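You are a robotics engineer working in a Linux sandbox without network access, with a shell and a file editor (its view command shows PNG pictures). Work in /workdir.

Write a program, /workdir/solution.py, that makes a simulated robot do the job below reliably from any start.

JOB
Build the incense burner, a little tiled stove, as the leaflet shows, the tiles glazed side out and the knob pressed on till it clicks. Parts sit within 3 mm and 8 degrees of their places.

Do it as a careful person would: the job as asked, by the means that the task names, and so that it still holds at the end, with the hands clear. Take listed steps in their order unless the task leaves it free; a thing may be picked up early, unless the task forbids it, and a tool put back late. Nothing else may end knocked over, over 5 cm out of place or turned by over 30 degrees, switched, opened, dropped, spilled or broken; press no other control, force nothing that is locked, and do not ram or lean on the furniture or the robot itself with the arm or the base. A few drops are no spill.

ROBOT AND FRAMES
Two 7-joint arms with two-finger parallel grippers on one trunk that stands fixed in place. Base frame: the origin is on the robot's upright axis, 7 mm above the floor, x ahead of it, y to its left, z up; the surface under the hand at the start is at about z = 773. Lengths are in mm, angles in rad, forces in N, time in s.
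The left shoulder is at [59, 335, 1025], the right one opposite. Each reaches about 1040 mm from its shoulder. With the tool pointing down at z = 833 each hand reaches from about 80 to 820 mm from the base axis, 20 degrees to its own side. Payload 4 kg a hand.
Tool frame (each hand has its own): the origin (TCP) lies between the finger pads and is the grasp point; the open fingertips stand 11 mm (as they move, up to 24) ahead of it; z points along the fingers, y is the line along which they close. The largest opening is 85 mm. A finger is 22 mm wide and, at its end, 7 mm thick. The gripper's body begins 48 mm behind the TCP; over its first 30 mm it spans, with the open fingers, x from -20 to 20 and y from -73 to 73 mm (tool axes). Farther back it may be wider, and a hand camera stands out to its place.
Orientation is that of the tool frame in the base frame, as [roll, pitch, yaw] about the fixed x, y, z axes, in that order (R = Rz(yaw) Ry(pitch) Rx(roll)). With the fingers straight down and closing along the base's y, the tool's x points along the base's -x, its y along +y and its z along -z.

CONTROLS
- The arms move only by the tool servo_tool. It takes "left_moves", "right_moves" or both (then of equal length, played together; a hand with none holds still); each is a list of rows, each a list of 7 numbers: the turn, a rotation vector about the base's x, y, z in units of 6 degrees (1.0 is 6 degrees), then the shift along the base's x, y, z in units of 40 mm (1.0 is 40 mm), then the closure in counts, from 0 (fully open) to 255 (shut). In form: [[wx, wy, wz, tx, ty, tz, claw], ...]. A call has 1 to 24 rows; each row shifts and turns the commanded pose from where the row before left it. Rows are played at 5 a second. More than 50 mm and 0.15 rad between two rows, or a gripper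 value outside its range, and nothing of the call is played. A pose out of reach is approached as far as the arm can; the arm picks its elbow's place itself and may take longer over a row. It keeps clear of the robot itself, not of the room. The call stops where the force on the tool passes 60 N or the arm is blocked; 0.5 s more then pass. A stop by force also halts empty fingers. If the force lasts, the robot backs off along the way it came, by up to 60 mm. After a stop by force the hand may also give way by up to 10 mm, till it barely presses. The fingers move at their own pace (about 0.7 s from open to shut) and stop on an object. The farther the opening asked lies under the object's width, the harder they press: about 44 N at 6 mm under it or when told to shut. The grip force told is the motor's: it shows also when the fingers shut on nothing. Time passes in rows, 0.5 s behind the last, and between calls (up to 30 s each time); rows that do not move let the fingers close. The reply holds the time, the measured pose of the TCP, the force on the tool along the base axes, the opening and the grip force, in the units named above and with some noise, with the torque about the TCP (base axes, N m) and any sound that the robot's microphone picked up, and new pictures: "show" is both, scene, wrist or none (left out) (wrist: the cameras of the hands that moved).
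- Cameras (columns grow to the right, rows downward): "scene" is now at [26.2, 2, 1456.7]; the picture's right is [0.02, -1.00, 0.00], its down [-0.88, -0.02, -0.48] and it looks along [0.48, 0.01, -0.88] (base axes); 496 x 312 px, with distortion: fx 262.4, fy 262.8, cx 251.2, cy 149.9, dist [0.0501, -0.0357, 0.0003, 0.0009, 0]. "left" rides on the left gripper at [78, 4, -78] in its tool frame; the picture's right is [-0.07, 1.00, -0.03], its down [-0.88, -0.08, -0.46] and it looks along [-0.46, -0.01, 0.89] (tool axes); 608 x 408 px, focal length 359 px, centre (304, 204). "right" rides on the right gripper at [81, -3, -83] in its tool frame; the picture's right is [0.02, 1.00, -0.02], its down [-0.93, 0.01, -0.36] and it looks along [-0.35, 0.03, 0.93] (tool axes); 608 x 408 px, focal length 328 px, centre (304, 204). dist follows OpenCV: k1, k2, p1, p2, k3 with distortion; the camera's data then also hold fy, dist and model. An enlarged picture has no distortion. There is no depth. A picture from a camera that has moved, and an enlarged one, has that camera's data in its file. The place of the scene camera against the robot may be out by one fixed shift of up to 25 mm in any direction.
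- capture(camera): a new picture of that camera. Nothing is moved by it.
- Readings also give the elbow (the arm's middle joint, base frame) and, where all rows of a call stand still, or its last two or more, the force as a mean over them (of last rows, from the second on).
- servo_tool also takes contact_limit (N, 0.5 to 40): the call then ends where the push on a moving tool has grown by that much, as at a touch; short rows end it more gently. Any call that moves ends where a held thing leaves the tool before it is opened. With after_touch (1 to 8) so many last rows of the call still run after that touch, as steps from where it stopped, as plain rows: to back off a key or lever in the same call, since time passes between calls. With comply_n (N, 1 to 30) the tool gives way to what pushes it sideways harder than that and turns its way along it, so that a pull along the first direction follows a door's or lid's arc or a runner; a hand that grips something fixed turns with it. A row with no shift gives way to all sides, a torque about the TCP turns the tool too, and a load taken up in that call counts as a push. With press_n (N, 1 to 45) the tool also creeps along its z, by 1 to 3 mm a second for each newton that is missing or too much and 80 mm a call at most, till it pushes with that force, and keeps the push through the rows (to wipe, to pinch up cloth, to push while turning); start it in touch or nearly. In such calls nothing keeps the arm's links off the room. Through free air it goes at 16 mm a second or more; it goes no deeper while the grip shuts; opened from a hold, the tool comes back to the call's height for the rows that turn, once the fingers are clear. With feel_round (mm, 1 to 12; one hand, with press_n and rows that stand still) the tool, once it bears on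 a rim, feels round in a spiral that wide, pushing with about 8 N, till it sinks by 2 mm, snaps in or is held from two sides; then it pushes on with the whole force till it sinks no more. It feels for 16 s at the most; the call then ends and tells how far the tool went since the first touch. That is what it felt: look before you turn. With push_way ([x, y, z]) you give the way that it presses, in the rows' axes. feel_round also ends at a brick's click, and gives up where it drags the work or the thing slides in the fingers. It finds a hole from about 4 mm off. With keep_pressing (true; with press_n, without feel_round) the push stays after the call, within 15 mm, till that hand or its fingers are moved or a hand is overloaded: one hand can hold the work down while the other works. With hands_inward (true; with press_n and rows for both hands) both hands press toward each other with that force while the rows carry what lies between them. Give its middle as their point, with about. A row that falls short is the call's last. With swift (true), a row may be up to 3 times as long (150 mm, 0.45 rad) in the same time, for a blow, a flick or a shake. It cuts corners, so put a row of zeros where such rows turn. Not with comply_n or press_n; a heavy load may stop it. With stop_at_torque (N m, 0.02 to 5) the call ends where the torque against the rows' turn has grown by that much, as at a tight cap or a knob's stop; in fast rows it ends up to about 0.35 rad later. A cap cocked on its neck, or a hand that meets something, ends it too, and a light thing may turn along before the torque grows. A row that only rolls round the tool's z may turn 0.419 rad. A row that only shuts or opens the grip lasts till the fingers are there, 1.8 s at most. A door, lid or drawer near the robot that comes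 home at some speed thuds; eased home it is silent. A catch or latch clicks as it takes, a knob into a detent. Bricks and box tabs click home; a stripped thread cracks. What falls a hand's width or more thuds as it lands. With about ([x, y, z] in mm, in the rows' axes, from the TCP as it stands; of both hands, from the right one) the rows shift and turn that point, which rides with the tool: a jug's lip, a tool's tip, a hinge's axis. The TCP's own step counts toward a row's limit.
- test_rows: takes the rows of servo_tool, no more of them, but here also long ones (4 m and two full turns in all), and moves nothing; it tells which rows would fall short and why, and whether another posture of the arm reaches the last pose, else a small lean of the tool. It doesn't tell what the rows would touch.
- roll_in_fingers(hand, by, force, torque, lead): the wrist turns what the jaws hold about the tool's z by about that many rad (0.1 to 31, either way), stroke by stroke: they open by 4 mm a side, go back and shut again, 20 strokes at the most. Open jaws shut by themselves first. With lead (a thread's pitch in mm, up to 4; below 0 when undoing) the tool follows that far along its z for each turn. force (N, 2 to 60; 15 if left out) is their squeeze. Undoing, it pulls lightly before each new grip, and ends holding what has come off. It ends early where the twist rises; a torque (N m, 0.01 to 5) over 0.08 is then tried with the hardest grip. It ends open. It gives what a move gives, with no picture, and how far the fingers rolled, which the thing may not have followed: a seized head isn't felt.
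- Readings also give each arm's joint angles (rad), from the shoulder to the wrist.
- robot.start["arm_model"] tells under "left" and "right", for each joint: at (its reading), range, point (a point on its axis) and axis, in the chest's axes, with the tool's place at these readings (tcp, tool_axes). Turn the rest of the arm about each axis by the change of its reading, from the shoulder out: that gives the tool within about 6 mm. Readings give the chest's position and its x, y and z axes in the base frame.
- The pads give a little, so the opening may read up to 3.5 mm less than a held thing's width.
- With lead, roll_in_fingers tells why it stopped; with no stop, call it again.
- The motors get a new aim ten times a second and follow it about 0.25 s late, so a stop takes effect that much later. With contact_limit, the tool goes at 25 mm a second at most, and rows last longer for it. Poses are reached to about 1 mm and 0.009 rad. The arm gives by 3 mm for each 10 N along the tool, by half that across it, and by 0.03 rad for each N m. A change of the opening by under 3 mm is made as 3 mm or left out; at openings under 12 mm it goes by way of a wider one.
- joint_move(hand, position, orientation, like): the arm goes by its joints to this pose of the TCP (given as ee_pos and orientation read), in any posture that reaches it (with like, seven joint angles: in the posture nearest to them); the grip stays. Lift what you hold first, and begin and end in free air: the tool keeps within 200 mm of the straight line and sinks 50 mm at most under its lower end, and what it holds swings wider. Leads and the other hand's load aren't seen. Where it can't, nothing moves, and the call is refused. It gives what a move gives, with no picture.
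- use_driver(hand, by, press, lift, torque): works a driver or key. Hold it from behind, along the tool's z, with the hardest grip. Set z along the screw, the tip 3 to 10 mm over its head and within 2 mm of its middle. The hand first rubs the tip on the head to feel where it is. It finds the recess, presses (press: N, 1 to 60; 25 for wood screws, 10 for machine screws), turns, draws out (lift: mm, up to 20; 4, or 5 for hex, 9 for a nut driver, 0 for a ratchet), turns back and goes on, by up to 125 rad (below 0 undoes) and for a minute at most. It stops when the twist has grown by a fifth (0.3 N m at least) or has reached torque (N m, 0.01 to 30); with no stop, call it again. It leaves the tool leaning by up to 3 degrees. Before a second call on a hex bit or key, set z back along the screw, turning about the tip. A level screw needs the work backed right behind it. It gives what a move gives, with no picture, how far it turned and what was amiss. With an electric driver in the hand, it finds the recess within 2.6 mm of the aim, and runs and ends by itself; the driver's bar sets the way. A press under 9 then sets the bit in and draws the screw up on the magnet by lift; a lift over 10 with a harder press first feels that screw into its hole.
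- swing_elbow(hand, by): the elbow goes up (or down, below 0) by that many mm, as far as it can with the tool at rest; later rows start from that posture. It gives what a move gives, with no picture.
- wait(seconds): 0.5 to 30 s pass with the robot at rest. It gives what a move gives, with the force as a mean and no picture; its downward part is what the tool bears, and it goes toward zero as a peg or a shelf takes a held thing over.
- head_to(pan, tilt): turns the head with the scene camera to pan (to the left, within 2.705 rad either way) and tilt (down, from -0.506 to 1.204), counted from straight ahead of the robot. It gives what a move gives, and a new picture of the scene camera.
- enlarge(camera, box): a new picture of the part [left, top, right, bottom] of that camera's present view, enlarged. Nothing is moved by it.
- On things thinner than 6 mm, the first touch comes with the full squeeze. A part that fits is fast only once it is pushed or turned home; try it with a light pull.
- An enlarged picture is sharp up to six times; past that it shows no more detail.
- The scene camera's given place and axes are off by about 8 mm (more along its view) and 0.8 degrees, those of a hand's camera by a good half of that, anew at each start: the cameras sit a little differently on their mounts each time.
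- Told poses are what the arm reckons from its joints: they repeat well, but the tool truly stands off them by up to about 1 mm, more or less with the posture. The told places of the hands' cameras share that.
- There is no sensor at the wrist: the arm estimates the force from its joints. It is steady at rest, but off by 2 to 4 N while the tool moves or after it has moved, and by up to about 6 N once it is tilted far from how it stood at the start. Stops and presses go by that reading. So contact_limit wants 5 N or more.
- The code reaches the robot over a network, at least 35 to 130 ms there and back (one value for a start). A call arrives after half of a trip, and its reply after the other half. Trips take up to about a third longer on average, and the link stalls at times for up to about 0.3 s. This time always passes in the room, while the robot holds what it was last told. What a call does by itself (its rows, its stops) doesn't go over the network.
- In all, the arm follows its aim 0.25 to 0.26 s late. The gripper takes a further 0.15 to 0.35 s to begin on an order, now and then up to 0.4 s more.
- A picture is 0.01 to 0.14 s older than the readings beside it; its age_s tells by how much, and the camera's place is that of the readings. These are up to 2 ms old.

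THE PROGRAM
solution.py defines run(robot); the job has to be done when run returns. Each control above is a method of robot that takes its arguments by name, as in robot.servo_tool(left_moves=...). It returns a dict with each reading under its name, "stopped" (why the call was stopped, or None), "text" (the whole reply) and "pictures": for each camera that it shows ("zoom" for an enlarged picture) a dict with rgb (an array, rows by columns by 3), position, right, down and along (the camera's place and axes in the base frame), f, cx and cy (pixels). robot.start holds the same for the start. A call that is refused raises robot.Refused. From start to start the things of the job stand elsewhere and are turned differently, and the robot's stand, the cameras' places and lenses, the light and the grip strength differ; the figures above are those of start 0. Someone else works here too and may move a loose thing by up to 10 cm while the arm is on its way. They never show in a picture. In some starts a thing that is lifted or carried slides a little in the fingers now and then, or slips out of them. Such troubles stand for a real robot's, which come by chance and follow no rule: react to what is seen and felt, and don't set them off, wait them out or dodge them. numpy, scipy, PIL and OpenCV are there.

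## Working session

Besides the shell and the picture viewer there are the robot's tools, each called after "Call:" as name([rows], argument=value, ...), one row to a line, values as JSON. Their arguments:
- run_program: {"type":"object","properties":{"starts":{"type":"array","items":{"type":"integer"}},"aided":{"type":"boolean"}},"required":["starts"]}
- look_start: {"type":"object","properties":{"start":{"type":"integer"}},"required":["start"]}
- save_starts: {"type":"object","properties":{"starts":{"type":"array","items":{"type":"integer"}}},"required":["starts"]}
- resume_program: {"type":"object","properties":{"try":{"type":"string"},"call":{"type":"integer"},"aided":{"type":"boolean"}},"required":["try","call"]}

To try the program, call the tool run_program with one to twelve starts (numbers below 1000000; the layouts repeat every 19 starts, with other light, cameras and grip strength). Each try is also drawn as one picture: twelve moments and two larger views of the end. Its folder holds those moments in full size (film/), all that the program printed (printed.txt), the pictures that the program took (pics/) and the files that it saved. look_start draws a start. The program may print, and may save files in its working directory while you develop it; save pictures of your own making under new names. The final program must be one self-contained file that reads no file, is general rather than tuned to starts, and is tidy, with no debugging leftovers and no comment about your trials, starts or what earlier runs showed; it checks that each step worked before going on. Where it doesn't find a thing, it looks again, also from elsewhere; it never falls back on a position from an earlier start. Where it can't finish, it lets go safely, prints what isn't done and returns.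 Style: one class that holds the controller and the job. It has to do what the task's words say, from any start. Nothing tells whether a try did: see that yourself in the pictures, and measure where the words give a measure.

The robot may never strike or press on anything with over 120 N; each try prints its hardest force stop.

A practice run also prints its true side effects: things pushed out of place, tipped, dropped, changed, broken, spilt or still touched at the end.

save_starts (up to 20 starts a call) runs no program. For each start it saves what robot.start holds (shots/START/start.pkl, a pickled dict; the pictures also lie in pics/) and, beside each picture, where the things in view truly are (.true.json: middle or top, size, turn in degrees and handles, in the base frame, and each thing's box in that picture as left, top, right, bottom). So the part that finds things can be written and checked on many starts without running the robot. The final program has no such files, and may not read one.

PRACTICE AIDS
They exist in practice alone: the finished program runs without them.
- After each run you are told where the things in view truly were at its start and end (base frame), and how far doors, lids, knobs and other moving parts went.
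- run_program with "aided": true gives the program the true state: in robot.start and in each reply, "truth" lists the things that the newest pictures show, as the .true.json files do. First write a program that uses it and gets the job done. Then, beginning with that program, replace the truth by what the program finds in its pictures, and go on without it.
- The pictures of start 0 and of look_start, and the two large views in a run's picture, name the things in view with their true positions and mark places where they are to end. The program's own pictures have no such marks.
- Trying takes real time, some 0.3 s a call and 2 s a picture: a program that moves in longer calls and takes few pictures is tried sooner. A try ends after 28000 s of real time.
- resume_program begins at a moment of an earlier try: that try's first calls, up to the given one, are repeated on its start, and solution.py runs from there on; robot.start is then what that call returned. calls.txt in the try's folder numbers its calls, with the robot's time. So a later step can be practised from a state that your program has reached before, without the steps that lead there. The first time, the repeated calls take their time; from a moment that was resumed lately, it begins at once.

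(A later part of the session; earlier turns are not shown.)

```bash
cd /workdir; cat src/g_see.py src/h_plan.py
```

```text
    # ------------------------------------------------------------ measuring things

    def read_colours(self, view):
        """Sorts a view's pixels by colour, with the board as the grey card."""
        if view.colours is None:
            where = locate(view, apply(self.board.pose, lattice(np.arange(-115, 116, 5), np.arange(-425, 426, 5))))
            tones = sample(view.tone, where[in_picture(view, where)])
            if view.hand.grey is not None:
                change = 2 * np.log(tones / view.hand.grey)
                tones = tones[(np.ptp(change, axis=1) < 0.12) & (abs(change[:, 1]) < 0.4)]
            if len(tones) > 250:
                view.hand.grey = np.median(tones, axis=0)
            height = (view.tool @ view.hand.mount)[2, 3] - self.board.pose[2, 3]
            view.colours = np.dstack([colour_maps(view, view.hand.grey), edge_maps(view, round(view.focal / height))])

    def screens(self, view, middle, radius, apart_from=()):
        """The fingers, and the things that may hide some of this ball from the camera."""
        camera = camera_from_base(view)
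        way = unit(apply(camera, middle))
        screens = [finger_screen(view)]
        for thing in self.others(*apart_from):
            shape = self.shape(thing.kind)
            place = inverse(view.hand.mount) @ view.hand.grip if thing is view.hand.load else camera @ thing.pose
            if norm(np.cross(way, apply(place, shape.middle))) < shape.radius + radius:
                screens.append((shape, place, -0.3))
        return screens

    def measure(self, kind, place, views, apart_from=(), spread=LOOSE, reaches=(2.5, 2, 1.5, 1, 1, 0.7), axes=np.eye(3)):
        """Fits a part to the views, from a pose near its own. The quality tells how well it fits (up to 1)."""
        shape = self.shape(kind)
        centred = place @ pose(shape.middle)

        def moved(change):
            return nudged(centred, np.r_[axes @ change[:3], axes @ change[3:]]) @ pose(-shape.middle)

        sights = [(view, shape, lambda change, camera=camera_from_base(view): camera @ moved(change),
                   self.screens(view, centred[:3, 3], shape.radius, apart_from))
                  for view in views if in_picture(view, locate(view, apply(place, shape.edge[::20]))).any()]
        fit = fit_edges(sights, spread, reaches)
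        matches = [[0.0] * 4]
        for view, _, to_camera, screens in sights:
            self.read_colours(view)
            matches.append(colour_matches(view, shape, to_camera(fit.values), screens))
        fit.kind, fit.pose, fit.colour = kind, moved(fit.values), np.concatenate(matches).mean()
        fit.quality = fit.share * fit.count / (fit.count + 15) * fit.colour ** 0.4
        return fit

    def improve(self, fit, views, apart_from=(), enough=0.68):
        """Fits again from shifted and tipped poses for as long as that helps."""
        shape = self.shape(fit.kind)
        changes = np.diag([3.5] * 3 + [min(0.4, 8 / shape.radius)] * 3)
        for _ in range(4):
            if fit.quality > enough:
                break
            starts = [fit.pose @ nudged(pose(shape.middle), change) @ pose(-shape.middle)
                      for change in np.vstack([changes, -changes, np.zeros(6)])]
            best = max((self.measure(fit.kind, start, views, apart_from) for start in starts), key=lambda f: f.quality)
            gain, fit = best.quality - fit.quality, best
            if gain < 0.03:
                break
        return fit

    def overlaps(self, kind, place, other, margin=-1.5):
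        """Whether a good share of a part's surface lies inside another thing, grown by the margin."""
        shape, other_shape = self.shape(kind), self.shape(other.kind)
        if norm(apply(place, shape.middle) - self.middle(other)) > shape.radius + other_shape.radius:
            return False
        points = (shape.skin + margin * shape.normal)[::len(shape.skin) // 100 + 1]
        return (depths(other_shape, apply(inverse(other.pose) @ place, points)).min(1) < 0).mean() > 0.1

    def search(self, kind, views, count, middle, half, fallen=False):
        """The best fits of a kind of part, within half (along the board's x and y) of the middle."""
        shape, cell = self.shape(kind), 2.0 if self.shape(kind).radius < 40 else 3.5
        levels = (-9, -4.5, 0, 5, 10.5, 16) if fallen else (-9, -4.5, 0)
        centre = apply(inverse(self.board.pose), middle)
        xs, ys = (np.arange(centre[k] - half[k], centre[k] + half[k], cell) for k in (0, 1))
        field = apply(self.board.pose, [lattice(xs, ys, level) for level in levels])
        for view in views:
            self.read_colours(view)
        guesses = []
        for up, colour in RESTS[kind] + FALLS[kind] * fallen:
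            solids = [(apply(thing.pose, corners), own) for thing in self.things
                      for corners, own in zip(self.shape(thing.kind).solids, self.shape(thing.kind).colours)]
            top = self.board.pose[2, 3]
            solids = [corners for corners, own in solids if corners[:, 2].max() > top + (2 if own == colour else 20)]
            period = PERIODS.get(kind) if abs(up[2]) == 1 else 2 * np.pi
            guesses += sightings(views, [open_sight(view, solids) for view in views], shape, (up, colour), period, field, cell)
        fits = []
        for _, place in sorted(guesses, key=lambda guess: -guess[0]):
            near = [fit for fit in fits if self.overlaps(kind, place, fit)]
            alike = [fit for fit in near if fit.pose[2, :3] @ place[2, :3] > 0.7]
            if len(alike) < 3 and all(fit.quality < 0.6 for fit in near) and len(fits) < 5 * count + 20:
                place = self.measure(kind, place, views, spread=LEVEL, reaches=(2, 2, 1.5, 1)).pose
                fits.append(self.measure(kind, place, views, reaches=(1.2, 1, 0.7, 0.7)))
        chosen = []
        for fit in sorted(fits, key=lambda fit: -fit.quality):
            taken = any(self.overlaps(kind, fit.pose, other, margin) for other in chosen for margin in (-1.5, 2.5))
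            taken |= any(self.overlaps(kind, fit.pose, other, -3) for other in self.others(self.board))
            if not taken and len(chosen) < count + 2:
                chosen.append(self.improve(fit, views, enough=0.6))
        return [fit for fit in sorted(chosen, key=lambda fit: -fit.quality) if fit.quality > 0.44][:count]

    # ------------------------------------------------------------ getting to know the scene

    def spot_frame(self, hand, near):
        """Finds the frame roughly from high above, looking from other sides if need be."""
        for dx, dy, spin in ((0, 0, 0.7), (-60, 60, 1.6), (60, -60, 1.2), (-40, -150, 0.7), (0, 180, 1.2)):
            self.face(hand, near + (dx, dy, 0), 430, hand.side * spin, 0.2)
            view = self.wide_view(hand)
            place, likeness = match_frame(view, near + (dx, dy, 0), 180, np.radians(np.arange(0, 360, 5)))
            if likeness > 0.65:
                return place, view
        raise Setback("the frame is not in sight")

    def calibrate(self):
        """Measures the frame, the kit's size and where the cameras truly sit, from views all round the frame."""
        self.things, self.board, self.scale, self.shapes = [], None, 1.0, {}
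        rough, view = self.spot_frame(self.hands[1], np.array([460.0, 60.0, 785.0]))
        self.frame = self.add_thing("frame", rough)
        self.add_thing("leaflet", pose(rough[:3, 3] - 60 * X))
        views = [view]
        for hand in self.hands[::-1]:
            for distance, spin, pitch, roll in ((260, 0.3, -0.25, 0), (230, 0.8, 0.45, 0), (330, 1.57, -0.2, 0.4),
                                                (350, 1.7, 0.35, -0.2), (210, 2.9, 0.15, 0)):
                self.face(hand, self.middle(self.frame), distance, hand.side * spin, pitch, hand.side * roll)
                views.append(self.wide_view(hand))
        spread = np.array([20, 20, 20, 1e-4, 1e-4, 0.1] + [5, 5, 5, 0.01, 0.01, 0.01] * 2 + [0.03])

        def mount(hand, values):
            return nudged(hand.told_mount, values[6:12] if hand.side > 0 else values[12:18])

        def to_camera(view, values):
            return inverse(view.tool @ mount(view.hand, values)) @ nudged(rough, values) @ np.diag([1 + values[18]] * 3 + [1])

        def misfit(shares):
            seen = [pixels(view, apply(to_camera(view, shares * spread), marks)) for view in views]
            return np.r_[shares, np.subtract(seen, matched).ravel() / 4]

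        marks, yaws = [(-40, 0, BASE_TOP), (40, 0, BASE_TOP)], heading(rough[:3, 0]) + np.radians([-4, -2, 0, 2, 4])
        matched = [locate(view, apply(match_frame(view, rough[:3, 3], 35, yaws)[0], marks)) for view in views]
        start = least_squares(misfit, np.zeros(len(spread)), loss="soft_l1").x * spread
        sights = [(view, self.shape("frame"), partial(to_camera, view), [finger_screen(view, 8)]) for view in views]
        fit = fit_edges(sights, spread, (6, 5, 4, 4, 3, 3, 2, 2, 1.5, 1, 0.7, 0.7), start)
        if np.sort(fit.shares)[1] < 0.45 or abs(fit.values[18]) > 0.12:
            raise Setback("the views of the frame do not agree")
        for hand in self.hands:
            hand.mount = mount(hand, fit.values)
        self.frame.pose, self.scale, self.shapes = nudged(rough, fit.values), 1 + fit.values[18], {}
        self.board = self.add_thing("board", pose(self.frame.pose[:3, 3] - 20 * X))
        beside = apply(self.frame.pose, self.scale * lattice(np.arange(-150, 151, 6), np.arange(-105, 106, 6), 1)).reshape(-1, 3)
        beside = beside[depths(self.shape("frame"), apply(inverse(self.frame.pose), beside)).min(1) > 15]
        beside = beside[abs(beside[:, 0] - self.board.pose[0, 3]) < 70]
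        for hand in self.hands:
            tones = [sample(view.tone, locate(view, beside)) for view in views if view.hand is hand]
            hand.grey = np.median(np.vstack(tones), axis=0)

    def sweep(self):
        """Fine views of the whole board and the table around it."""
        views = []
        for hand in self.hands:
            for across, roll in ((130, -0.3), (90, 0.3), (290, 0.3), (290, -0.3), (430, 0)):
                self.face(hand, apply(self.board.pose, (-15, hand.side * across, 0)), 350, hand.side * 1.57, 0.3, hand.side * roll)
                views.append(self.wide_view(hand, fine=True))
                self.read_colours(views[-1])
        return views

    def survey(self):
        """Finds the board and the loose parts."""
        self.things, self.missing = [thing for thing in self.things if thing.kind not in KIT], []
        views = self.sweep()
        place, likeness = match_board(views, self.scale, self.frame.pose[:3, 3])
        if likeness < 0.4:
            raise Setback("the board is not in sight")
        fits = [self.measure("board", place @ pose(Y * along), views, [self.board], LEVEL) for along in (-3, 0, 3)]
        for thing in self.loose("board", "leaflet"):
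            thing.pose = max(fits, key=lambda fit: fit.share).pose
        for kind, count in KIT.items():
            fits = self.search(kind, views, count, apply(self.board.pose, 30 * X), (200, 480 if kind == "tile" else 570))
            for fit in fits:
                self.add_thing(kind, fit.pose)
            self.missing += [Record(kind=kind, near=None) for _ in range(count - len(fits))]
        self.tell_door(views)

    def tell_door(self, views):
        """Marks the tile whose glazed face shows a dark plate in these views as the fire door."""
        plate = self.scale * lattice(np.arange(-12, 13, 2), np.arange(22, 31, 2), -4.3).reshape(-1, 3)[:, (0, 2, 1)]
        for tile in self.loose("tile"):
            for view in views:
                to_camera = camera_from_base(view) @ tile.pose
                if unit(inverse(to_camera)[:3, 3])[1] < -0.2:
                    screens = self.screens(view, self.middle(tile), 30, [tile])
                    points = apply(tile.pose, plate[unobstructed(view, self.shape("tile"), to_camera, plate, screens)])
                    tile.plate += sample(view.colours[..., DARK].copy(), locate(view, points)).sum() / 255, len(points)
        door = max(self.loose("tile"), key=lambda tile: tile.plate[0] / (tile.plate[1] + 10), default=None)
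        if door and door.plate[0] > 0.5 * (door.plate[1] + 20):
            door.kind = "door"

    def seek_door(self):
        """Looks at the glazed faces, those seen least first, until the fire door shows."""
        for tile in sorted(self.loose("tile"), key=lambda tile: tile.plate[1]):
            if self.loose("door"):
                break
            hand = self.nearer_hand(self.middle(tile))
            self.face(hand, self.middle(tile), 200, heading(tile.pose[:3, 1]), -0.15)
            view = self.wide_view(hand, fine=True)
            self.read_colours(view)
            self.tell_door([view])

    def nearer_hand(self, point):
        return min(self.hands, key=lambda hand: norm(point - hand.shoulder) + 1000 * bool(hand.load))

    def look_around(self, hand, point, distance, fine=True):
        """Views of a place from three sides."""
        views = []
        for spin, pitch, roll in ((1.57, 0.05, 0), (1.3, 0.5, 0.3), (1.8, 0.5, -0.3)):
            self.face(hand, point, distance, hand.side * spin, pitch, hand.side * roll)
            views.append(self.wide_view(hand, fine))
        return views

    def lose(self, thing, near):
        self.things = self.others(thing)
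        self.missing.append(Record(kind=thing.kind, near=np.r_[near[:2], self.board.pose[2, 3]]))

    def find_again(self, entry, seat_place):
        """Looks for a missing part where it was last seen, and then everywhere."""
        for near in (entry.near, None)[entry.near is None:]:
            if near is None:
                views, near, half = self.sweep(), apply(self.board.pose, 50 * X), (230, 590)
            else:
                views, half = self.look_around(self.nearer_hand(near), near, 300), (150, 150)
            fits = [fit for fit in [self.measure(entry.kind, seat_place, views)] if fit.quality > 0.5]
            fits += self.search(entry.kind, views, 1, near, half)
            if not fits or fits[0].quality < 0.6:
                fits += self.search(entry.kind, views, 1, near, half, fallen=True)
            if fits:
                self.add_thing(entry.kind, max(fits, key=lambda fit: fit.quality).pose)
                self.missing = [other for other in self.missing if other is not entry]
                return
        entry.near = None

    def move_stove(self, place):
        change = place @ inverse(self.frame.pose)
        for thing in self.things:
            if thing.built:
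                thing.pose = change @ thing.pose

    def find_stove(self, hand):
        """Measures anew where the stove stands."""
        views = self.look_around(hand, self.frame.pose[:3, 3], 400, fine=False)
        yaws, before = heading(self.frame.pose[:3, 0]) + np.radians(np.arange(-75, 76, 3)), self.frame.pose
        fits = []
        for start in [before] + [match_frame(view, before[:3, 3], 130, yaws)[0] for view in views]:
            self.move_stove(start)
            fits.append(self.measure("frame", start, views, [self.frame], LEVEL, (6, 5, 4, 3, 2, 2, 1, 1)))
        best = max(fits, key=lambda fit: fit.share)
        self.move_stove(best.pose if best.share > 0.4 else before)
        if best.share <= 0.4:
            raise Setback("the stove is not in sight")
        self.stove_in_doubt = False

    # ------------------------------------------------------------ choosing how to move a part

    def levelled(self, kind, place):
        """The pose with a barely measurable tilt taken out, and a tipped round part spun till its y is level."""
        shape, axes = self.shape(kind), place[:3, :3]
        up = max(np.vstack([axes.T, -axes.T]), key=lambda axis: axis[2])
        if norm(up[:2]) * shape.radius < 2:
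            axes = shortest_turn(up, Z) @ axes
        if kind not in PERIODS and norm(axes[:2, 2]) > 0.01:
            axes = axes @ rot(Z * heading(-axes[2]))
        return pose(apply(place, shape.middle), axes) @ pose(-shape.middle)

    def grasps(self, kind):
        """The ways to hold a part, as tool poses in its own frame, the best liked first."""
        grasps, flips = [], (0, np.pi) if PERIODS.get(kind) == 2 * np.pi else (0,)
        for closing, width, point, inset, pitches, cost in HOLDS[kind]:
            for flip, pitch in product(flips, np.unique(np.outer((-1, 1), pitches))):
                axes, span = rot(closing) @ tool_axes(flip, pitch), width * self.scale
                local = pose(self.scale * np.array(point) + axes[:, 2] * (inset * self.scale - fingertip(span)), axes)
                grasps.append(Record(local=local, width=span, cost=cost + 3 * min(abs(pitch), 0.42)))
        return sorted(grasps, key=lambda grasp: grasp.cost)

    def strain(self, hand, tool, lift, most_lean):
        """A cost for leaning, most of all off the board, and for nearing the arm's limits up to lift mm higher."""
        lean = np.arccos(np.clip(-tool[2, 2], -1, 1))
        if lean > most_lean:
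            return np.inf
        rooms, last_joints = np.array([posture(hand.shoulder, pose(Z * up) @ tool) for up in (0, lift)]).T
        if rooms.min() < 0 or abs(last_joints).max() > 2.85:
            return np.inf
        beyond = abs(apply(inverse(self.board.pose) @ tool, [(0, 0, 0), -100 * Z])[:, :2]) - self.scale * BOARD_HALF
        overhang = max(0, norm(beyond[1].clip(0)) - norm(beyond[0].clip(0)))
        return 2 * lean ** 2 + overhang / 25 + 2 * ramp(rooms.min(), 25, 0) + 2 * ramp(abs(last_joints).max(), 2.2, 2.85)

    def stance(self, hand, part, place, grasp, lift, most_lean, budget=np.inf, slack=0.0):
        """The best tool pose and finger opening for this grasp on a part at this place, if any is within the budget."""
        spins = np.arange(0, 2 * np.pi - 0.1, PERIODS.get(part.kind, np.pi / 12))
        places = [place @ turn(Z * spin) for spin in spins]
        strains = [self.strain(hand, spun @ grasp.local, lift, most_lean) for spun in places]
        best = None
        for strain, spun in sorted(zip(strains, places), key=lambda pair: pair[0]):
            tool = spun @ grasp.local
            for margin, cost in ((6, strain), (4, strain + 0.5), (2.5, strain + 1.5)):
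                cost += 3 * abs(tool[2, 1])
                if cost < budget:
                    gap = round(grasp.width + 2 * margin)
                    rooms = self.distances(apply(tool, hand_model(gap).points), [part], 8 - slack) + slack
                    cost += (4 / rooms - 0.5).sum() if rooms.min() > 0.3 else np.inf
                if cost < budget:
                    best, budget = Record(cost=cost, place=spun, tool=tool, gap=gap), cost
        return best

    def plan(self, parts, seats, lying=None, budget=40.0):
        """The cheapest way to bring one of the parts to one of the seats in one grasp, or None.

        With lying, the part is taken to lie there instead of where it is. With a choice of parts
        the hand farther from the seat goes first, to leave the other one's for where it cannot reach.
        """
        best = None
        for grasp, hand in product(self.grasps(parts[0].kind), self.hands):
            cost = grasp.cost + 0.3 * (len(parts) > 1 and hand is self.nearer_hand(self.seat_pose(seats[0])[:3, 3]))
            ends = [(seat.cost + end.cost, seat) for seat in seats if cost + seat.cost < budget
                    if (end := self.stance(hand, parts[0], self.seat_pose(seat), grasp, seat.depth + 30, seat.lean,
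                                           budget - cost - seat.cost))]
            end_cost, seat = min(ends, key=lambda end: end[0], default=(np.inf, None))
            for part in parts if seat else ():
                place = self.levelled(part.kind, part.pose if lying is None else lying)
                if start := self.stance(hand, part, place, grasp, LIFT, MOST_LEAN, budget - cost - end_cost):
                    budget = cost + end_cost + start.cost
                    best = Record(hand=hand, part=part, grasp=grasp, start=start, seat=seat, cost=budget)
        return best

    def seat_pose(self, seat):
        return self.base_of(seat).pose @ seat.local

    def base_of(self, seat):
        return next(thing for thing in self.things if thing.kind == seat.base)

    def spots(self, part, near, up=Z, room=15):
        """Free places on the board, as seats, where a part can be stood with this side up; the nearest first."""
        shape = self.shape(part.kind)
        steps = np.linspace(-1, 1, 19) * (shape.radius + room)
        disc = lattice(steps, steps, 6).reshape(-1, 3)
        disc = disc[norm(disc[:, :2], axis=1) <= steps[-1]]
        points = lattice(*(np.arange(-half, half, 28) for half in self.scale * BOARD_HALF - shape.radius - 15)).reshape(-1, 3)
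        for point in sorted(points, key=lambda point: norm(apply(self.board.pose, point) - near) - point[0] / 2):
            if self.clearance(apply(self.board.pose, point + disc), [part]) > 5:
                for yaw in np.arange(0, PERIODS.get(part.kind, 1) if up[2] == 1 else 2 * np.pi, np.pi / 2):
                    local = pose(point - Z * (shape.corners @ up).min(), rot(Z * yaw) @ shortest_turn(up, Z))
                    yield Record(name="free spot", base="board", local=local, depth=0.0, lean=MOST_LEAN, cost=0.0)

    def stopovers(self, part, seat):
        """Free spots from which the part, stood upright, can be taken to its seat."""
        for number, spot in enumerate(islice(self.spots(part, (self.middle(part) + self.frame.pose[:3, 3]) / 2), 100)):
            if onward := self.plan([part], [seat], self.seat_pose(spot), 12):
                spot.cost = onward.cost + 0.05 * number
                yield spot

    def detour(self, parts, seat):
        """A plan that stands a part where it can be taken to its seat, or else brings it into the open as it lies."""
        for part in sorted(parts, key=lambda part: -part.pose[2, 2]):
            stopovers = self.stopovers(part, seat)
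            for count in (4, 8, 8):
                if (spots := list(islice(stopovers, count))) and (plan := self.plan([part], spots, budget=20)):
                    return plan
            up = max((X, -X, Y, -Y, Z), key=lambda side: side @ self.levelled(part.kind, part.pose)[2, :3])
            spots = list(islice(self.spots(part, self.frame.pose[:3, 3], up, 40), 16))
            if spots and (plan := self.plan([part], spots)):
                return plan
        raise Setback(f"no hand can take the {parts[0].kind} as it lies")
```

```bash
cd /workdir; cat src/i_job.py dev_tail.py exp.py mk.sh off.py vw.py
```

```text
    # ------------------------------------------------------------ taking a part and putting it down

    def corners(self, kind, place):
        return apply(place, self.shape(kind).corners)

    def check(self, hand, part):
        """Measures a part below the hand, and gives it up for lost if it is not there."""
        self.rest()
        view = self.close_view(hand, self.corners(part.kind, part.pose), 15)
        fit = self.measure(part.kind, part.pose, [view], [part], RESTING)
        if fit.quality < 0.42 or norm(fit.values[:3]) > 4:
            self.lose(part, self.middle(part))
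            raise Setback(f"the {part.kind} is not where it should be")
        part.pose = fit.pose

    def pick(self, plan):
        """Looks at the part from close by, takes it and lifts it."""
        hand, part, grasp, start = plan.hand, plan.part, plan.grasp, plan.start
        part.pose = start.place
        self.travel(hand, start.tool @ pose(-LIFT * Z), start.gap)
        self.check(hand, part)
        self.settle(hand, part.pose @ grasp.local, 1.0)
        self.set_gap(hand, grasp.width - 4 if part.kind == "cone" else 0)
        if not self.holds(hand, grasp.width):
            self.let_go(hand, start.gap, LIFT)
            self.lose(part, self.middle(part))
            raise Setback(f"the fingers missed the {part.kind}")
        grip = inverse(self.tool(hand)) @ part.pose
        grip[1, 3] = inverse(grasp.local)[1, 3]
        hand.load, hand.grip, hand.width = part, grip, grasp.width
        self.shift(hand, LIFT * Z, 15)

    def let_go(self, hand, gap, rise, place=None):
        """Takes off any push, opens the fingers and rises; the load stays at this place."""
        if hand.load:
            hand.load.pose, hand.load = place, None
        self.play(hand, [pose(Z * (self.tool(hand) - hand.aim)[2, 3]) @ hand.aim])
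        self.set_gap(hand, gap)
        self.shift(hand, rise * Z, 15)

    def sight_load(self, hand, view):
        """Measures how the load sits in the fingers, where it may have slid. Returns by how much that changed."""
        part, camera, place = hand.load, camera_from_base(view), view.tool @ hand.grip
        shape, slides = self.shape(part.kind), np.arange(-8, 16, 0.4)
        self.read_colours(view)
        screens = self.screens(view, apply(place, shape.middle), shape.radius + 15, [part])
        scores = slide_scores(view, shape, camera @ place, screens, -camera[:3, 2], slides)
        slide = slides[np.argmax(scores * np.where(abs(slides) < 1.9, 1.3, 1))]
        start = pose(-Z * slide * (abs(slide) > 1.3)) @ place
        fit = self.measure(part.kind, start, [view], [part], HELD, (1.5, 1, 0.7, 0.5), view.tool[:3, :3])
        if fit.quality < 0.35:
            fit = self.improve(fit, [view], [part], 0.55)
        hand.grip = inverse(view.tool) @ (fit.pose if fit.quality > 0.35 else place)
        return norm((fit.pose - place)[:3, 3])

    def sight_base(self, base, view):
        """Measures the thing that takes the load. Returns by how much its place changed."""
        fit = self.measure(base.kind, self.levelled(base.kind, base.pose), [view], [base], LEVEL)
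        if fit.share < 0.5:
            self.stove_in_doubt = True
            raise Setback(f"the {base.kind} is not where it was")
        if base is self.frame:
            self.move_stove(fit.pose)
        base.pose = fit.pose
        return norm(fit.values[:3])

    def aim_load(self, hand, seat, budget=np.inf):
        grasp = Record(local=inverse(hand.grip), width=hand.width)
        return self.stance(hand, hand.load, self.seat_pose(seat), grasp, seat.depth + 20, seat.lean + 0.1, budget, slack=1.5)

    def put(self, hand, seat):
        """Lines the load up with a seat by sight, lowers it in by touch and lets go."""
        part, base, end = hand.load, self.base_of(seat), self.aim_load(hand, seat)
        if not end:
            raise Setback(f"the {part.kind} cannot reach its place as it is held")
        local, on_board = inverse(base.pose) @ end.place, base is self.board

        def above(height, aside=(0, 0)):
            tool = base.pose @ local @ inverse(hand.grip)
            return pose(rot(Z * heading(tool[:3, 0])) @ np.r_[aside, height]) @ tool

        def height():
            return (self.tool(hand) - above(0))[2, 3]

        def sight():
            self.rest()
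            tools = self.tool(hand), above(seat.depth - 5)
            view = self.close_view(hand, np.vstack([self.corners(part.kind, tool @ hand.grip) for tool in tools]), 25)
            return (0 if on_board else self.sight_base(base, view)) + self.sight_load(hand, view)

        self.travel(hand, above(seat.depth + 22))
        for aside in FEELING:
            if sight() > 2.5:
                self.settle(hand, above(seat.depth + 10), 2)
                sight()
            self.settle(hand, above(seat.depth + 3, aside), 2 if on_board else 0.5)
            self.shift(hand, -(height() + (12 if on_board else 4)) * Z, 2, contact_limit=7)
            if height() < (12 if on_board else seat.depth - 1.5 if part.kind == "knob" else 2.2):
                break
            self.shift(hand, (seat.depth + 12 - height()) * Z, 10)
        else:
            raise Setback(f"the {part.kind} does not go into its place")
        if part.kind == "knob" and not on_board:
            self.press_home(hand)
        self.let_go(hand, end.gap, max(LIFT, seat.depth), base.pose @ local)
        self.check(hand, part)

    def press_home(self, hand):
        for force in (15, 28, 42):
            self.play(hand, [hand.aim] * 10, press_n=force, push_way=[0, 0, -1])
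            if "click" in self.readings["text"]:
                return

    # ------------------------------------------------------------ the job

    def note_seated(self, seat):
        """Marks the seat as done if a part has been seen to sit in it."""
        for part in self.loose(seat.kind):
            error = inverse(self.seat_pose(seat)) @ part.pose
            yaw = wrap(heading(error[:3, 0]), PERIODS[part.kind]) if part.kind in PERIODS else 0
            if norm(error[:3, 3]) < 2.8 and np.hypot(norm(error[:2, 2]), yaw) < 0.13:
                part.built = seat.done = True
        return seat.done

    def fill(self, seat):
        """Moves a part to this seat, by way of free spots where it needs a new grasp."""
        if seat.kind == "door":
            self.seek_door()
        for entry in self.missing:
            if entry.near is not None or entry.kind == seat.kind and not self.loose(seat.kind):
                self.find_again(entry, self.seat_pose(seat))
        for _ in range(4):
            if self.note_seated(seat):
                break
            if not (parts := self.loose(seat.kind)):
                raise Setback(f"no {seat.kind} is in sight")
            plan = self.plan(parts, [seat]) or self.detour(parts, seat)
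            self.pick(plan)
            self.put(plan.hand, plan.seat)

    def recover(self):
        """After a setback: lifts the hands clear, finds the stove if need be, and stands any load on the board."""
        self.rest()
        for hand in self.hands:
            for _ in range(5):
                if self.clearance(apply(self.tool(hand), self.outline(hand)), [hand.load]) < 15:
                    self.shift(hand, 30 * Z, 15)
        for hand in self.hands:
            if hand.load:
                if self.stove_in_doubt:
                    self.find_stove(hand)
                for spot in self.spots(hand.load, self.tool(hand)[:3, 3]):
                    if self.aim_load(hand, spot, 12):
                        self.put(hand, spot)
                        break

    def prepare(self):
        """Gets to know the scene, and lists the seats at the kit's size."""
        if not self.board:
            self.calibrate()
        self.survey()
        self.seats = [Record(name=name, kind=kind, base=base, local=pose(self.scale * np.array(place), rot(Z * yaw)),
                             depth=self.scale * depth, lean=0.45, cost=0.0, done=False)
                      for name, kind, base, place, yaw, depth in seat_list()]

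    def persist(self, step, done, tries=5):
        """Has goes at a step until it is done."""
        for number in range(tries):
            try:
                if number:
                    self.recover()
                step()
            except (Setback, self.robot.Refused) as setback:
                print(setback)
            if done():
                return True
        return False

    def build(self):
        if self.persist(self.prepare, lambda: self.seats, 3):
            for seat in self.seats:
                if not self.persist(partial(self.fill, seat), lambda: seat.done):
                    break
        for hand in self.hands:
            self.persist(partial(self.park, hand), lambda: hand.parked, 3)
        undone = [seat.name for seat in self.seats if not seat.done] if self.seats else ["everything"]
        print("Not done: " + ", ".join(undone) if undone else "The incense burner is built.")


def run(robot):
    StoveBuilder(robot).build()

import pickle,time,traceback,copy
LOG=open('log.txt','w')
def say(*a): print(*a,file=LOG,flush=True)
np.set_printoptions(precision=2,suppress=True,linewidth=220)
class Counting:
    def __init__(s,r): s.r=r; s.n=0; s.start=r.start; s.Refused=r.Refused
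    def __getattr__(s,k):
        f=getattr(s.r,k)
        def g(**a):
            s.n+=1
            return f(**a)
        return g
def brief(a):
    if isinstance(a,np.ndarray) and a.shape==(4,4): return f'{a[:3,3]} z{a[:3,2]} y{np.degrees(heading(a[:3,0])):.1f}'
    if isinstance(a,Record):
        d=vars(a)
        if 'grasp' in d: return f'<plan {a.hand.name} {brief(a.part)} to {a.seat.name} cost {a.cost:.1f} w{a.grasp.width:.1f} gap{a.start.gap} {brief(a.grasp.local)}>'
        if 'quality' in d: return f"<fit {a.kind} q{a.quality:.2f} s{a.share:.2f} c{a.colour:.2f} n{a.count:.0f} v{a.values} {brief(a.pose)}>"
        return '<'+' '.join(str(d[k]) for k in ('name','kind') if k in d)+(' '+brief(d['pose']) if 'pose' in d else '')+'>'
    if isinstance(a,(list,tuple)): return '['+', '.join(brief(x) for x in a[:14])+']'
    if isinstance(a,float): return f'{a:.2f}'
    return str(a)[:200]
class Dev(StoveBuilder):
    tag=''; nv=0; depth=0
    def as_view(self,hand,picture,rgb):
        v=super().as_view(hand,picture,rgb)
        d={k:x for k,x in vars(v).items() if k not in('tone','hand','rgb')}
        d.update(jpg=cv2.imencode('.jpg',rgb[:,:,::-1],[cv2.IMWRITE_JPEG_QUALITY,97,cv2.IMWRITE_JPEG_SAMPLING_FACTOR,cv2.IMWRITE_JPEG_SAMPLING_FACTOR_444])[1],hand=hand.name,tag=self.tag,mount=hand.mount,state=self.state(),n=self.nv)
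        with open('views.pkl','ab') as f: pickle.dump(d,f)
        say(' '*self.depth,'view',self.nv,self.tag); self.nv+=1
        return v
    def state(self):
        return pickle.dumps({k:({a:b for a,b in v.items() if a not in('pictures','truth')} if k=='readings' else v) for k,v in vars(self).items() if k not in('robot','shapes','depth','tag','nv')})
    def play(self,hand,path,gap=None,**o):
        try: r=super().play(hand,path,gap,**o)
        finally:
            T=self.tool(hand); s=self.readings; h=hand.name
            extra={k:v for k,v in s.items() if not k.startswith(('left','right','chest','head')) and k not in('text','pictures','time_s','truth') and v is not None}
            say(' '*self.depth,'.',h[0],f'#{self.robot.n}',len(path),path[-1][:3,3],'err',(T-path[-1])[:3,3],'F',s[h+'_contact_force'],'gap',s[h+'_finger_gap'],s[h+'_grip_force'],'q',np.array(s[h+'_joint angles']).round(1),'t',s['time_s'],o or '',extra or '')
            if 'press_n' in o: say(s['text'])
        return r
def traced(name,quiet=False):
    f=getattr(StoveBuilder,name)
    def g(self,*a,**k):
        old=self.tag
        if name in('measure','improve') and old in('search','improve'): return f(self,*a,**k)
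        if name in SAVE:
            with open('states.pkl','ab') as o: pickle.dump((self.robot.n,self.state()),o)
        if not quiet: say(' '*self.depth+name,f'#{self.robot.n}',*[brief(x) for x in a])
        self.depth+=1; self.tag=name; t=time.process_time()
        try: r=f(self,*a,**k)
        except Setback as e:
            say(' '*self.depth+'!!',name,e); raise
        finally: self.depth-=1; self.tag=old
        if r is not None: say(' '*self.depth+'=',name,brief(r),'%.1fs'%(time.process_time()-t))
        return r
    setattr(Dev,name,g)
SAVE=['fill']
for n in 'spot_frame calibrate survey seek_door find_again find_stove lose fill pick put recover detour sight_load'.split():
    if hasattr(StoveBuilder,n): traced(n)
for n in 'search measure improve'.split():
    if hasattr(StoveBuilder,n): traced(n,True)
def run(robot):
    b=Dev(Counting(robot))
    pickle.dump({k:v for k,v in robot.start.items()},open('start.pkl','wb'))
    try: b.build()
    except Exception: say(traceback.format_exc()); print('CRASH',traceback.format_exc()[-300:])
    with open('states.pkl','ab') as o: pickle.dump((b.robot.n,b.state()),o)
cat src/*.py dev_tail.py exp.py > solution.py; python -m py_compile solution.py
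from devlib import *
import time,sys
exec(''.join(open(f).read() for f in sorted(glob.glob('/workdir/src/*.py'))))
KIND={'model bench':'bench','stove tile':'tile','fire door tile':'tile','stove cornice':'cornice','incense dish':'dish','incense cone':'cone','stove dome':'dome','dome knob':'knob'}
def setup(s,tags=['survey']):
    c=pickle.load(open('tmp/cal.pkl','rb'))[s]; d=f'runs/009_start{s}'
    b=StoveBuilder(Record(start=pickle.load(open(d+'/start.pkl','rb'))))
    for h in b.hands: h.mount=c[h.name]
    V,_=loadviews(d,tags,{h.name:h for h in b.hands}); b.scale=c['scale']
    b.frame=b.add_thing('frame',c['F']); b.board=b.add_thing('board',c['B2']); b.add_thing('leaflet',c['B2'])
    return b,V
def show(b,kind,P,V,n=2,size=200,apart=()):
    sh=b.shape(kind); m=apply(P,sh.middle); R=[]
    for v in V:
        sc=b.screens(v,m,sh.radius,apart); k=len(visible_edges(v,sh,camera_from_base(v)@P,sc))
        if k>5: R.append((k,v,sc))
    R.sort(key=lambda r:-r[0])
    return [draw(v,[(sh,camera_from_base(v)@P,sc)],2,crop=size) for k,v,sc in R[:n]]
def records(f):
    R=[]
    with open(f,'rb') as o:
        while True:
            try: R.append(pickle.load(o))
            except EOFError: return R
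def builder(d,state=None,cls=None):
    b=(cls or StoveBuilder)(Record(start=pickle.load(open(d+'/start.pkl','rb'))))
    vars(b).update(pickle.loads(state or records(d+'/states.pkl')[-1][1])); return b
def asview(b,r):
    v=Record(**r); v.hand=[h for h in b.hands if h.name==r['hand']][0]; v.rgb=cv2.imdecode(r['jpg'],1)[:,:,::-1].copy()
    v.tone=toned(v.rgb,len(v.rgb)>500); v.colours=None; return v
def at_view(d,n):
    r=[r for r in records(d+'/views.pkl') if r['n']==n][0]; b=builder(d,r['state']); return b,asview(b,r)
from off import *
# vw.py run n n n : views with the believed models drawn
def pic(d,r,k=1.0):
    b=builder(d,r['state']); v=asview(b,r); items=[]
    for t in b.things:
        if t.kind=='leaflet': continue
        P=v.tool@v.hand.grip if t is v.hand.load else t.pose; sh=b.shape(t.kind)
        items.append((sh,camera_from_base(v)@P,b.screens(v,apply(P,sh.middle),sh.radius,[t])))
    im=draw(v,items,k*608/v.rgb.shape[1]); cv2.putText(im,f"{r['n']} {r['tag']}",(3,14),0,.5,(0,255,255)); return im
if __name__=='__main__':
    ims=[]
    for a in sys.argv[1:]:
        if '_' in a: d='runs/'+a; R={r['n']:r for r in records(d+'/views.pkl')}
        else: ims.append(pic(d,R[int(a)]))
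    mont(ims,'tmp/a.png',3 if len(ims)!=4 else 2)
```

```bash
cd /workdir; for s in 0 1 2 3 4 5 6 7 8; do echo == $s; grep -n -E '!!|CRASH|Trace' runs/013_start$s/log.txt | cut -c1-150 | grep -v -E '!! (fill|pick)'; grep -c . runs/013_start$s/log.txt; grep -i -o -E '.{0,60}click.{0,60}' runs/013_start$s/log.txt; done; ls -la runs/013_start7; tail -5 runs/013_start7/log.txt | cut -c1-200; cat runs/013_start7/printed.txt; tail -3 runs/013_start7/calls.txt | cut -c1-200
```

```text
== 0
240:  !! put the tile does not go into its place
834
== 1
658
== 2
611
== 3
167:  !! put the bench does not go into its place
706
== 4
635
== 5
200:  !! put the bench does not go into its place
306:  !! put the bench does not go into its place
770:  !! put the knob slipped from the right hand
928
== 6
580
== 7
54
== 8
826:  !! put the knob is not where it should be
928
total 8452
drwxr-xr-x  4 agent agent    4096 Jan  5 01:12 .
drwxr-xr-x 47 agent agent    4096 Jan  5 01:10 ..
-rw-r--r--  1 agent agent    1724 Jan  1  1970 calls.txt
drwxr-xr-x  2 agent agent    4096 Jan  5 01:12 film
-rw-r--r--  1 agent agent 1654386 Jan  1  1970 film.png
-rw-r--r--  1 agent agent    4590 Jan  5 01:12 log.txt
drwxr-xr-x  2 agent agent    4096 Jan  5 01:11 pics
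-rw-r--r--  1 agent agent       0 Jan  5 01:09 printed.txt
-rw-r--r--  1 agent agent   85153 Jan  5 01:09 solution.py
-rw-r--r--  1 agent agent 1957472 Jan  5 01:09 start.pkl
-rw-r--r--  1 agent agent 4924095 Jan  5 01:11 views.pkl
 = measure <fit board q0.59 s0.63 c0.86 n3279 v[-0.74  1.73  0.   -0.    0.    0.  ] [487.54 158.95 784.16] z[0. 0. 1.] y1.7> 0.1s
 = measure <fit board q0.59 s0.63 c0.86 n3267 v[-0.68 -0.86  0.   -0.    0.    0.  ] [487.53 159.35 784.16] z[0. 0. 1.] y1.7> 0.1s
 = measure <fit board q0.58 s0.62 c0.84 n3267 v[-0.72 -0.02  0.   -0.    0.    0.  ] [487.41 163.19 784.16] z[0. 0. 1.] y1.7> 0.1s
 = search [<fit cornice q0.78 s0.81 c0.94 n1240 v[ 0.08  0.11 -0.35  0.   -0.   -0.  ] [593.43 428.56 783.71] z[-0.01 -0.    1.  ] y175.2>] 5.3s
 = search [<fit dome q0.60 s0.70 c0.71 n724 v[-3.47  0.1   0.06 -0.    0.   -0.01] [ 624.31 -212.36  784.34] z[ 0.02 -0.01  1.  ] y-2.6>] 16.6s
94 97.0 s enlarge
95 97.0 s enlarge
96 97.1 s enlarge
```

```bash
cd /workdir; n=$(grep -n '^fill.*knob' runs/013_start1/log.txt | cut -d: -f1); sed -n "$n,\$p" runs/013_start1/log.txt | cut -c1-260 | head -110; free -m; nproc
```

```text
fill #463 <knob knob>
 detour #463 [<knob [ 510.11 -125.42  801.06] z[-0.69 -0.72  0.01] y35.8>] <knob knob>
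 = detour <plan left <knob [ 510.11 -125.42  801.06] z[-0.69 -0.72  0.01] y35.8> to free spot cost 13.4 w15.8 gap21 [17.96  0.   24.84] z[-0.78  0.   -0.62] y180.0> 9.0s
 pick #463 <plan left <knob [ 510.11 -125.42  801.06] z[-0.69 -0.72  0.01] y35.8> to free spot cost 13.4 w15.8 gap21 [17.96  0.   24.84] z[-0.78  0.   -0.62] y180.0>
   . r #464 24 [ 388.2 -535.2 1054.7] err [-0.2 -1.1  0.1] F [-0.8, 0.5, -0.3] gap 67.7 0.1 q [-0.6  0.2 -0.1  1.6  0.   1.3  2.4] t 757.9  
   . l #465 20 [ 467.31 -170.47  866.11] err [-0.21 -0.23 -0.31] F [-0.5, -1.3, 0.4] gap 20.9 0.0 q [ 1.   1.2 -0.5  0.6  1.   1.7  1. ] t 762.7  
   view 82 pick
  = measure <fit knob q0.81 s0.98 c0.84 n118 v[-0.49  1.03  0.04  0.   -0.   -0.01] [ 509.66 -124.43  801.18] z[-0.69 -0.72 -0.  ] y-91.7> 0.1s
   . l #468 8 [ 492.45 -142.34  819.14] err [ 0.15 -0.06  1.76] F [-0.6, -2.3, 1.4] gap 20.4 0.1 q [ 1.   1.2 -0.5  0.8  1.1  1.6  0.9] t 766.9 {'contact_limit': 8} 
   . l #469 1 [ 492.45 -142.34  819.14] err [ 0.75 -0.06  0.76] F [-2.1, -2.4, 2.3] gap 20.4 0.1 q [ 1.   1.2 -0.5  0.8  1.1  1.6  0.9] t 767.7 {'contact_limit': 8} 
   . l #470 1 [ 492.45 -142.34  819.14] err [ 0.45 -0.16  0.26] F [-2.3, -2.3, 1.2] gap 16.1 37.8 q [ 1.   1.2 -0.5  0.8  1.1  1.6  0.9] t 768.8  
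   . l #471 5 [ 492.45 -142.34  879.14] err [-0.65 -0.06 -1.24] F [-0.1, -1.0, -1.6] gap 16.1 37.5 q [ 1.   1.2 -0.5  0.7  1.   1.7  1. ] t 770.5  
 put #471 <left> <free spot>
   . l #473 25 [578.36 -84.33 839.67] err [-0.26  0.23 -0.07] F [-3.3, -1.2, -0.4] gap 16.1 37.7 q [ 1.   1.1 -0.   1.1  1.   1.3 -2.1] t 776.8  
   view 83 put
  sight_load #475 <left> <>
   = measure <fit knob q0.68 s0.86 c0.86 n77 v[ 0.02  0.08 -0.   -0.    0.   -0.  ] [592.92 -73.21 814.31] z[-0.   -0.01  1.  ] y-145.0> 0.0s
  = sight_load 0.08 0.1s
   . l #476 3 [578.31 -84.27 820.66] err [-0.71 -0.63 -0.86] F [-1.0, -1.9, -0.7] gap 16.1 37.8 q [ 1.   1.2 -0.   1.   1.   1.3 -2.1] t 779.3 {'contact_limit': 8} 
   . l #477 9 [578.31 -84.27 806.51] err [-0.71 -0.13 11.79] F [-1.4, -1.2, 0.9] gap 16.1 38.2 q [ 1.   1.2 -0.   1.   1.   1.3 -2.1] t 780.9 {'contact_limit': 7} {'stopped': "stopped in row 5 (left hand): the force on the tool changed by as much as was asked;
   . l #478 1 [578.31 -84.27 818.3 ] err [-0.71 -0.13  0.  ] F [-1.4, -1.2, 0.6] gap 16.1 37.7 q [ 1.   1.2 -0.   1.   1.   1.3 -2.1] t 781.7  
   . l #479 1 [578.31 -84.27 818.3 ] err [-0.61 -0.13  0.  ] F [-1.1, -1.1, 0.3] gap 28.1 0.1 q [ 1.   1.2 -0.   1.   1.   1.3 -2.1] t 782.8  
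   . l #480 5 [578.31 -84.27 878.3 ] err [-0.81 -0.43 -0.2 ] F [-1.3, 0.1, -3.4] gap 28.1 0.1 q [ 1.   1.1 -0.   1.   1.   1.3 -2. ] t 784.5  
   view 84 put
  = measure <fit knob q0.83 s0.98 c0.93 n102 v[-0.43  0.18  0.01 -0.    0.    0.  ] [592.86 -73.77 793.01] z[ 0. -0.  1.] y-145.0> 0.0s
 pick #482 <plan left <knob [592.86 -73.77 793.01] z[ 0. -0.  1.] y-145.0> to knob cost 0.4 w15.8 gap28 [ 0.    0.   28.98] z[ 0.  0. -1.] y180.0>
   . l #483 14 [592.88 -73.77 881.99] err [-1.08 -0.63 -1.19] F [-0.5, -0.7, -0.1] gap 28.1 0.0 q [ 0.5  1.1 -0.6  0.7  0.5  1.4 -0.7] t 790.2  
   view 85 pick
  = measure <fit knob q0.81 s0.93 c0.94 n120 v[-1.16 -0.16  0.02  0.   -0.   -0.  ] [591.72 -73.93 793.03] z[-0. -0.  1.] y169.8> 0.0s
   . l #486 7 [591.72 -73.93 822.01] err [-0.02 -0.67 -0.51] F [-3.2, -3.4, -1.7] gap 28.1 0.0 q [ 0.5  1.1 -0.6  0.8  0.5  1.3 -0.7] t 794.5 {'contact_limit': 8} 
   . l #487 1 [591.72 -73.93 822.01] err [-0.02 -0.77 -0.31] F [-3.2, -3.4, -1.5] gap 16.1 38.0 q [ 0.5  1.1 -0.6  0.8  0.5  1.3 -0.7] t 795.7  
   . l #488 5 [591.72 -73.93 882.01] err [-0.22 -0.67 -0.31] F [-1.4, -4.3, -2.4] gap 16.1 36.8 q [ 0.5  1.1 -0.6  0.7  0.5  1.4 -0.7] t 797.2  
 put #488 <left> <knob knob>
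   . l #489 10 [ 534.83   84.96 1009.86] err [-0.33  0.34  0.34] F [-0.5, -2.3, -3.6] gap 16.1 38.0 q [ 0.1  0.7 -0.7  1.2  0.4  1.4 -0.5] t 800.0  
   view 86 put
  = measure <fit dome q0.76 s0.86 c0.94 n160 v[-0.18  0.32 -0.    0.   -0.   -0.01] [534.58  85.3  901.75] z[-0. -0.  1.] y105.9> 0.0s
  sight_load #491 <left> <>
   = measure <fit knob q0.77 s0.94 c0.94 n79 v[ 0.11  0.12 -0.   -0.    0.   -0.  ] [534.06  85.31 980.87] z[ 0. -0.  1.] y166.7> 0.0s
  = sight_load 0.16 0.0s
   . l #492 3 [534.57  85.36 990.86] err [ 0.13 -0.06  0.04] F [-1.8, -2.6, -1.5] gap 16.1 37.9 q [ 0.1  0.7 -0.7  1.2  0.4  1.4 -0.5] t 802.6 {'contact_limit': 8} 
   . l #493 9 [534.57  85.36 975.25] err [ 0.03 -0.76  6.85] F [-0.9, -2.0, -0.4] gap 16.1 37.6 q [ 0.1  0.7 -0.7  1.2  0.4  1.4 -0.5] t 804.9 {'contact_limit': 7} {'stopped': "stopped in row 9 (left hand): the force on the tool changed by as much as was asked
   . l #494 10 [534.57  85.36 982.1 ] err [ 0.33 -1.46 -1.1 ] F [-1.3, -0.5, 15.9] gap 16.1 38.2 q [ 0.1  0.7 -0.7  1.3  0.4  1.3 -0.5] t 807.4 {'press_n': 15, 'push_way': [0, 0, -1]} {'heard': 'snap'}
time_s: 807.4
left_ee_pos: [534.9, 83.9, 981.0]
left_orientation: [3.141, -0.014, -0.25]
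left_contact_force: [-1.3, -0.5, 15.9]
left_mean force: [-1.35, -1.04, 13.18]
left_moment: [0.33, 0.09, 0.08]
left_finger_gap: 16.1
left_grip_force: 38.2
left_joint angles: [0.105, 0.681, -0.714, 1.258, 0.442, 1.344, -0.548]
left_elbow: [321.0, 309.1, 1355.0]
right_ee_pos: [387.7, -535.6, 1055.2]
right_orientation: [-3.142, 0.0, 1.84]
right_contact_force: [-1.1, 1.2, -1.8]
right_mean force: [-1.11, 1.09, -1.86]
right_moment: [-0.12, -0.24, 0.12]
right_finger_gap: 67.7
right_grip_force: 0.1
right_joint angles: [-0.63, 0.197, -0.082, 1.609, 0.017, 1.335, 2.384]
right_elbow: [123.3, -383.0, 1438.2]
left joints allow a turn about the tool's z of: [4.014, -3.491]
chest position: [-0.2, -0.2, 1024.7]
chest axes: [[1.0, 0.0, 0.0003], [0.0, 1.0, 0.0], [-0.0003, 0.0, 1.0]]
head pan, tilt: [0.138, 0.909]
heard: snap
   . l #495 10 [534.59  85.35 980.99] err [ 1.71 -2.35 -0.39] F [-2.8, 0.1, 28.5] gap 16.1 38.0 q [ 0.1  0.7 -0.7  1.3  0.4  1.3 -0.6] t 810.0 {'press_n': 28, 'push_way': [0, 0, -1]} 
time_s: 810.0
left_ee_pos: [536.3, 83.0, 980.6]
left_orientation: [3.142, -0.021, -0.25]
left_contact_force: [-2.8, 0.1, 28.5]
left_mean force: [-2.72, 0.03, 26.35]
left_moment: [0.31, -0.03, 0.09]
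left_finger_gap: 16.1
left_grip_force: 38.0
left_joint angles: [0.108, 0.679, -0.71, 1.262, 0.443, 1.335, -0.55]
left_elbow: [320.0, 309.1, 1355.0]
right_ee_pos: [387.2, -535.6, 1055.3]
right_orientation: [3.14, 0.0, 1.84]
right_contact_force: [-1.0, 1.0, -1.8]
right_mean force: [-1.08, 1.09, -1.86]
right_moment: [-0.1, -0.23, 0.12]
right_finger_gap: 67.7
right_grip_force: 0.0
right_joint angles: [-0.63, 0.197, -0.082, 1.609, 0.017, 1.335, 2.384]
right_elbow: [123.3, -383.0, 1438.2]
left joints allow a turn about the tool's z of: [4.014, -3.491]
chest position: [-0.5, -0.2, 1024.7]
chest axes: [[1.0, 0.0, 0.0006], [0.0, 1.0, 0.0], [-0.0006, 0.0, 1.0]]
head pan, tilt: [0.138, 0.909]
   . l #496 10 [534.6   85.35 980.55] err [ 1.8  -2.55 -4.65] F [-4.2, -0.1, 42.6] gap 16.1 37.8 q [ 0.1  0.7 -0.7  1.3  0.4  1.3 -0.6] t 812.5 {'press_n': 42, 'push_way': [0, 0, -1]} 
time_s: 812.5
left_ee_pos: [536.4, 82.8, 975.9]
left_orientation: [3.141, -0.028, -0.25]
left_contact_force: [-4.2, -0.1, 42.6]
left_mean force: [-3.66, -0.23, 38.98]
left_moment: [0.71, 0.14, -0.02]
left_finger_gap: 16.1
left_grip_force: 37.8
left_joint angles: [0.106, 0.677, -0.705, 1.279, 0.445, 1.312, -0.553]
left_elbow: [320.0, 309.1, 1355.0]
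right_ee_pos: [386.9, -535.6, 1055.4]
right_orientation: [3.14, 0.0, 1.84]
right_contact_force: [-1.1, 1.1, -1.8]
right_mean force: [-1.05, 1.08, -1.89]
right_moment: [-0.11, -0.23, 0.12]
right_finger_gap: 67.7
right_grip_force: 0.1
right_joint angles: [-0.63, 0.197, -0.082, 1.609, 0.017, 1.335, 2.384]
right_elbow: [123.3, -383.0, 1438.2]
               total        used        free      shared  buff/cache   available
Mem:            3983         336        3671          13         199        3646
Swap:              0           0           0
2
```

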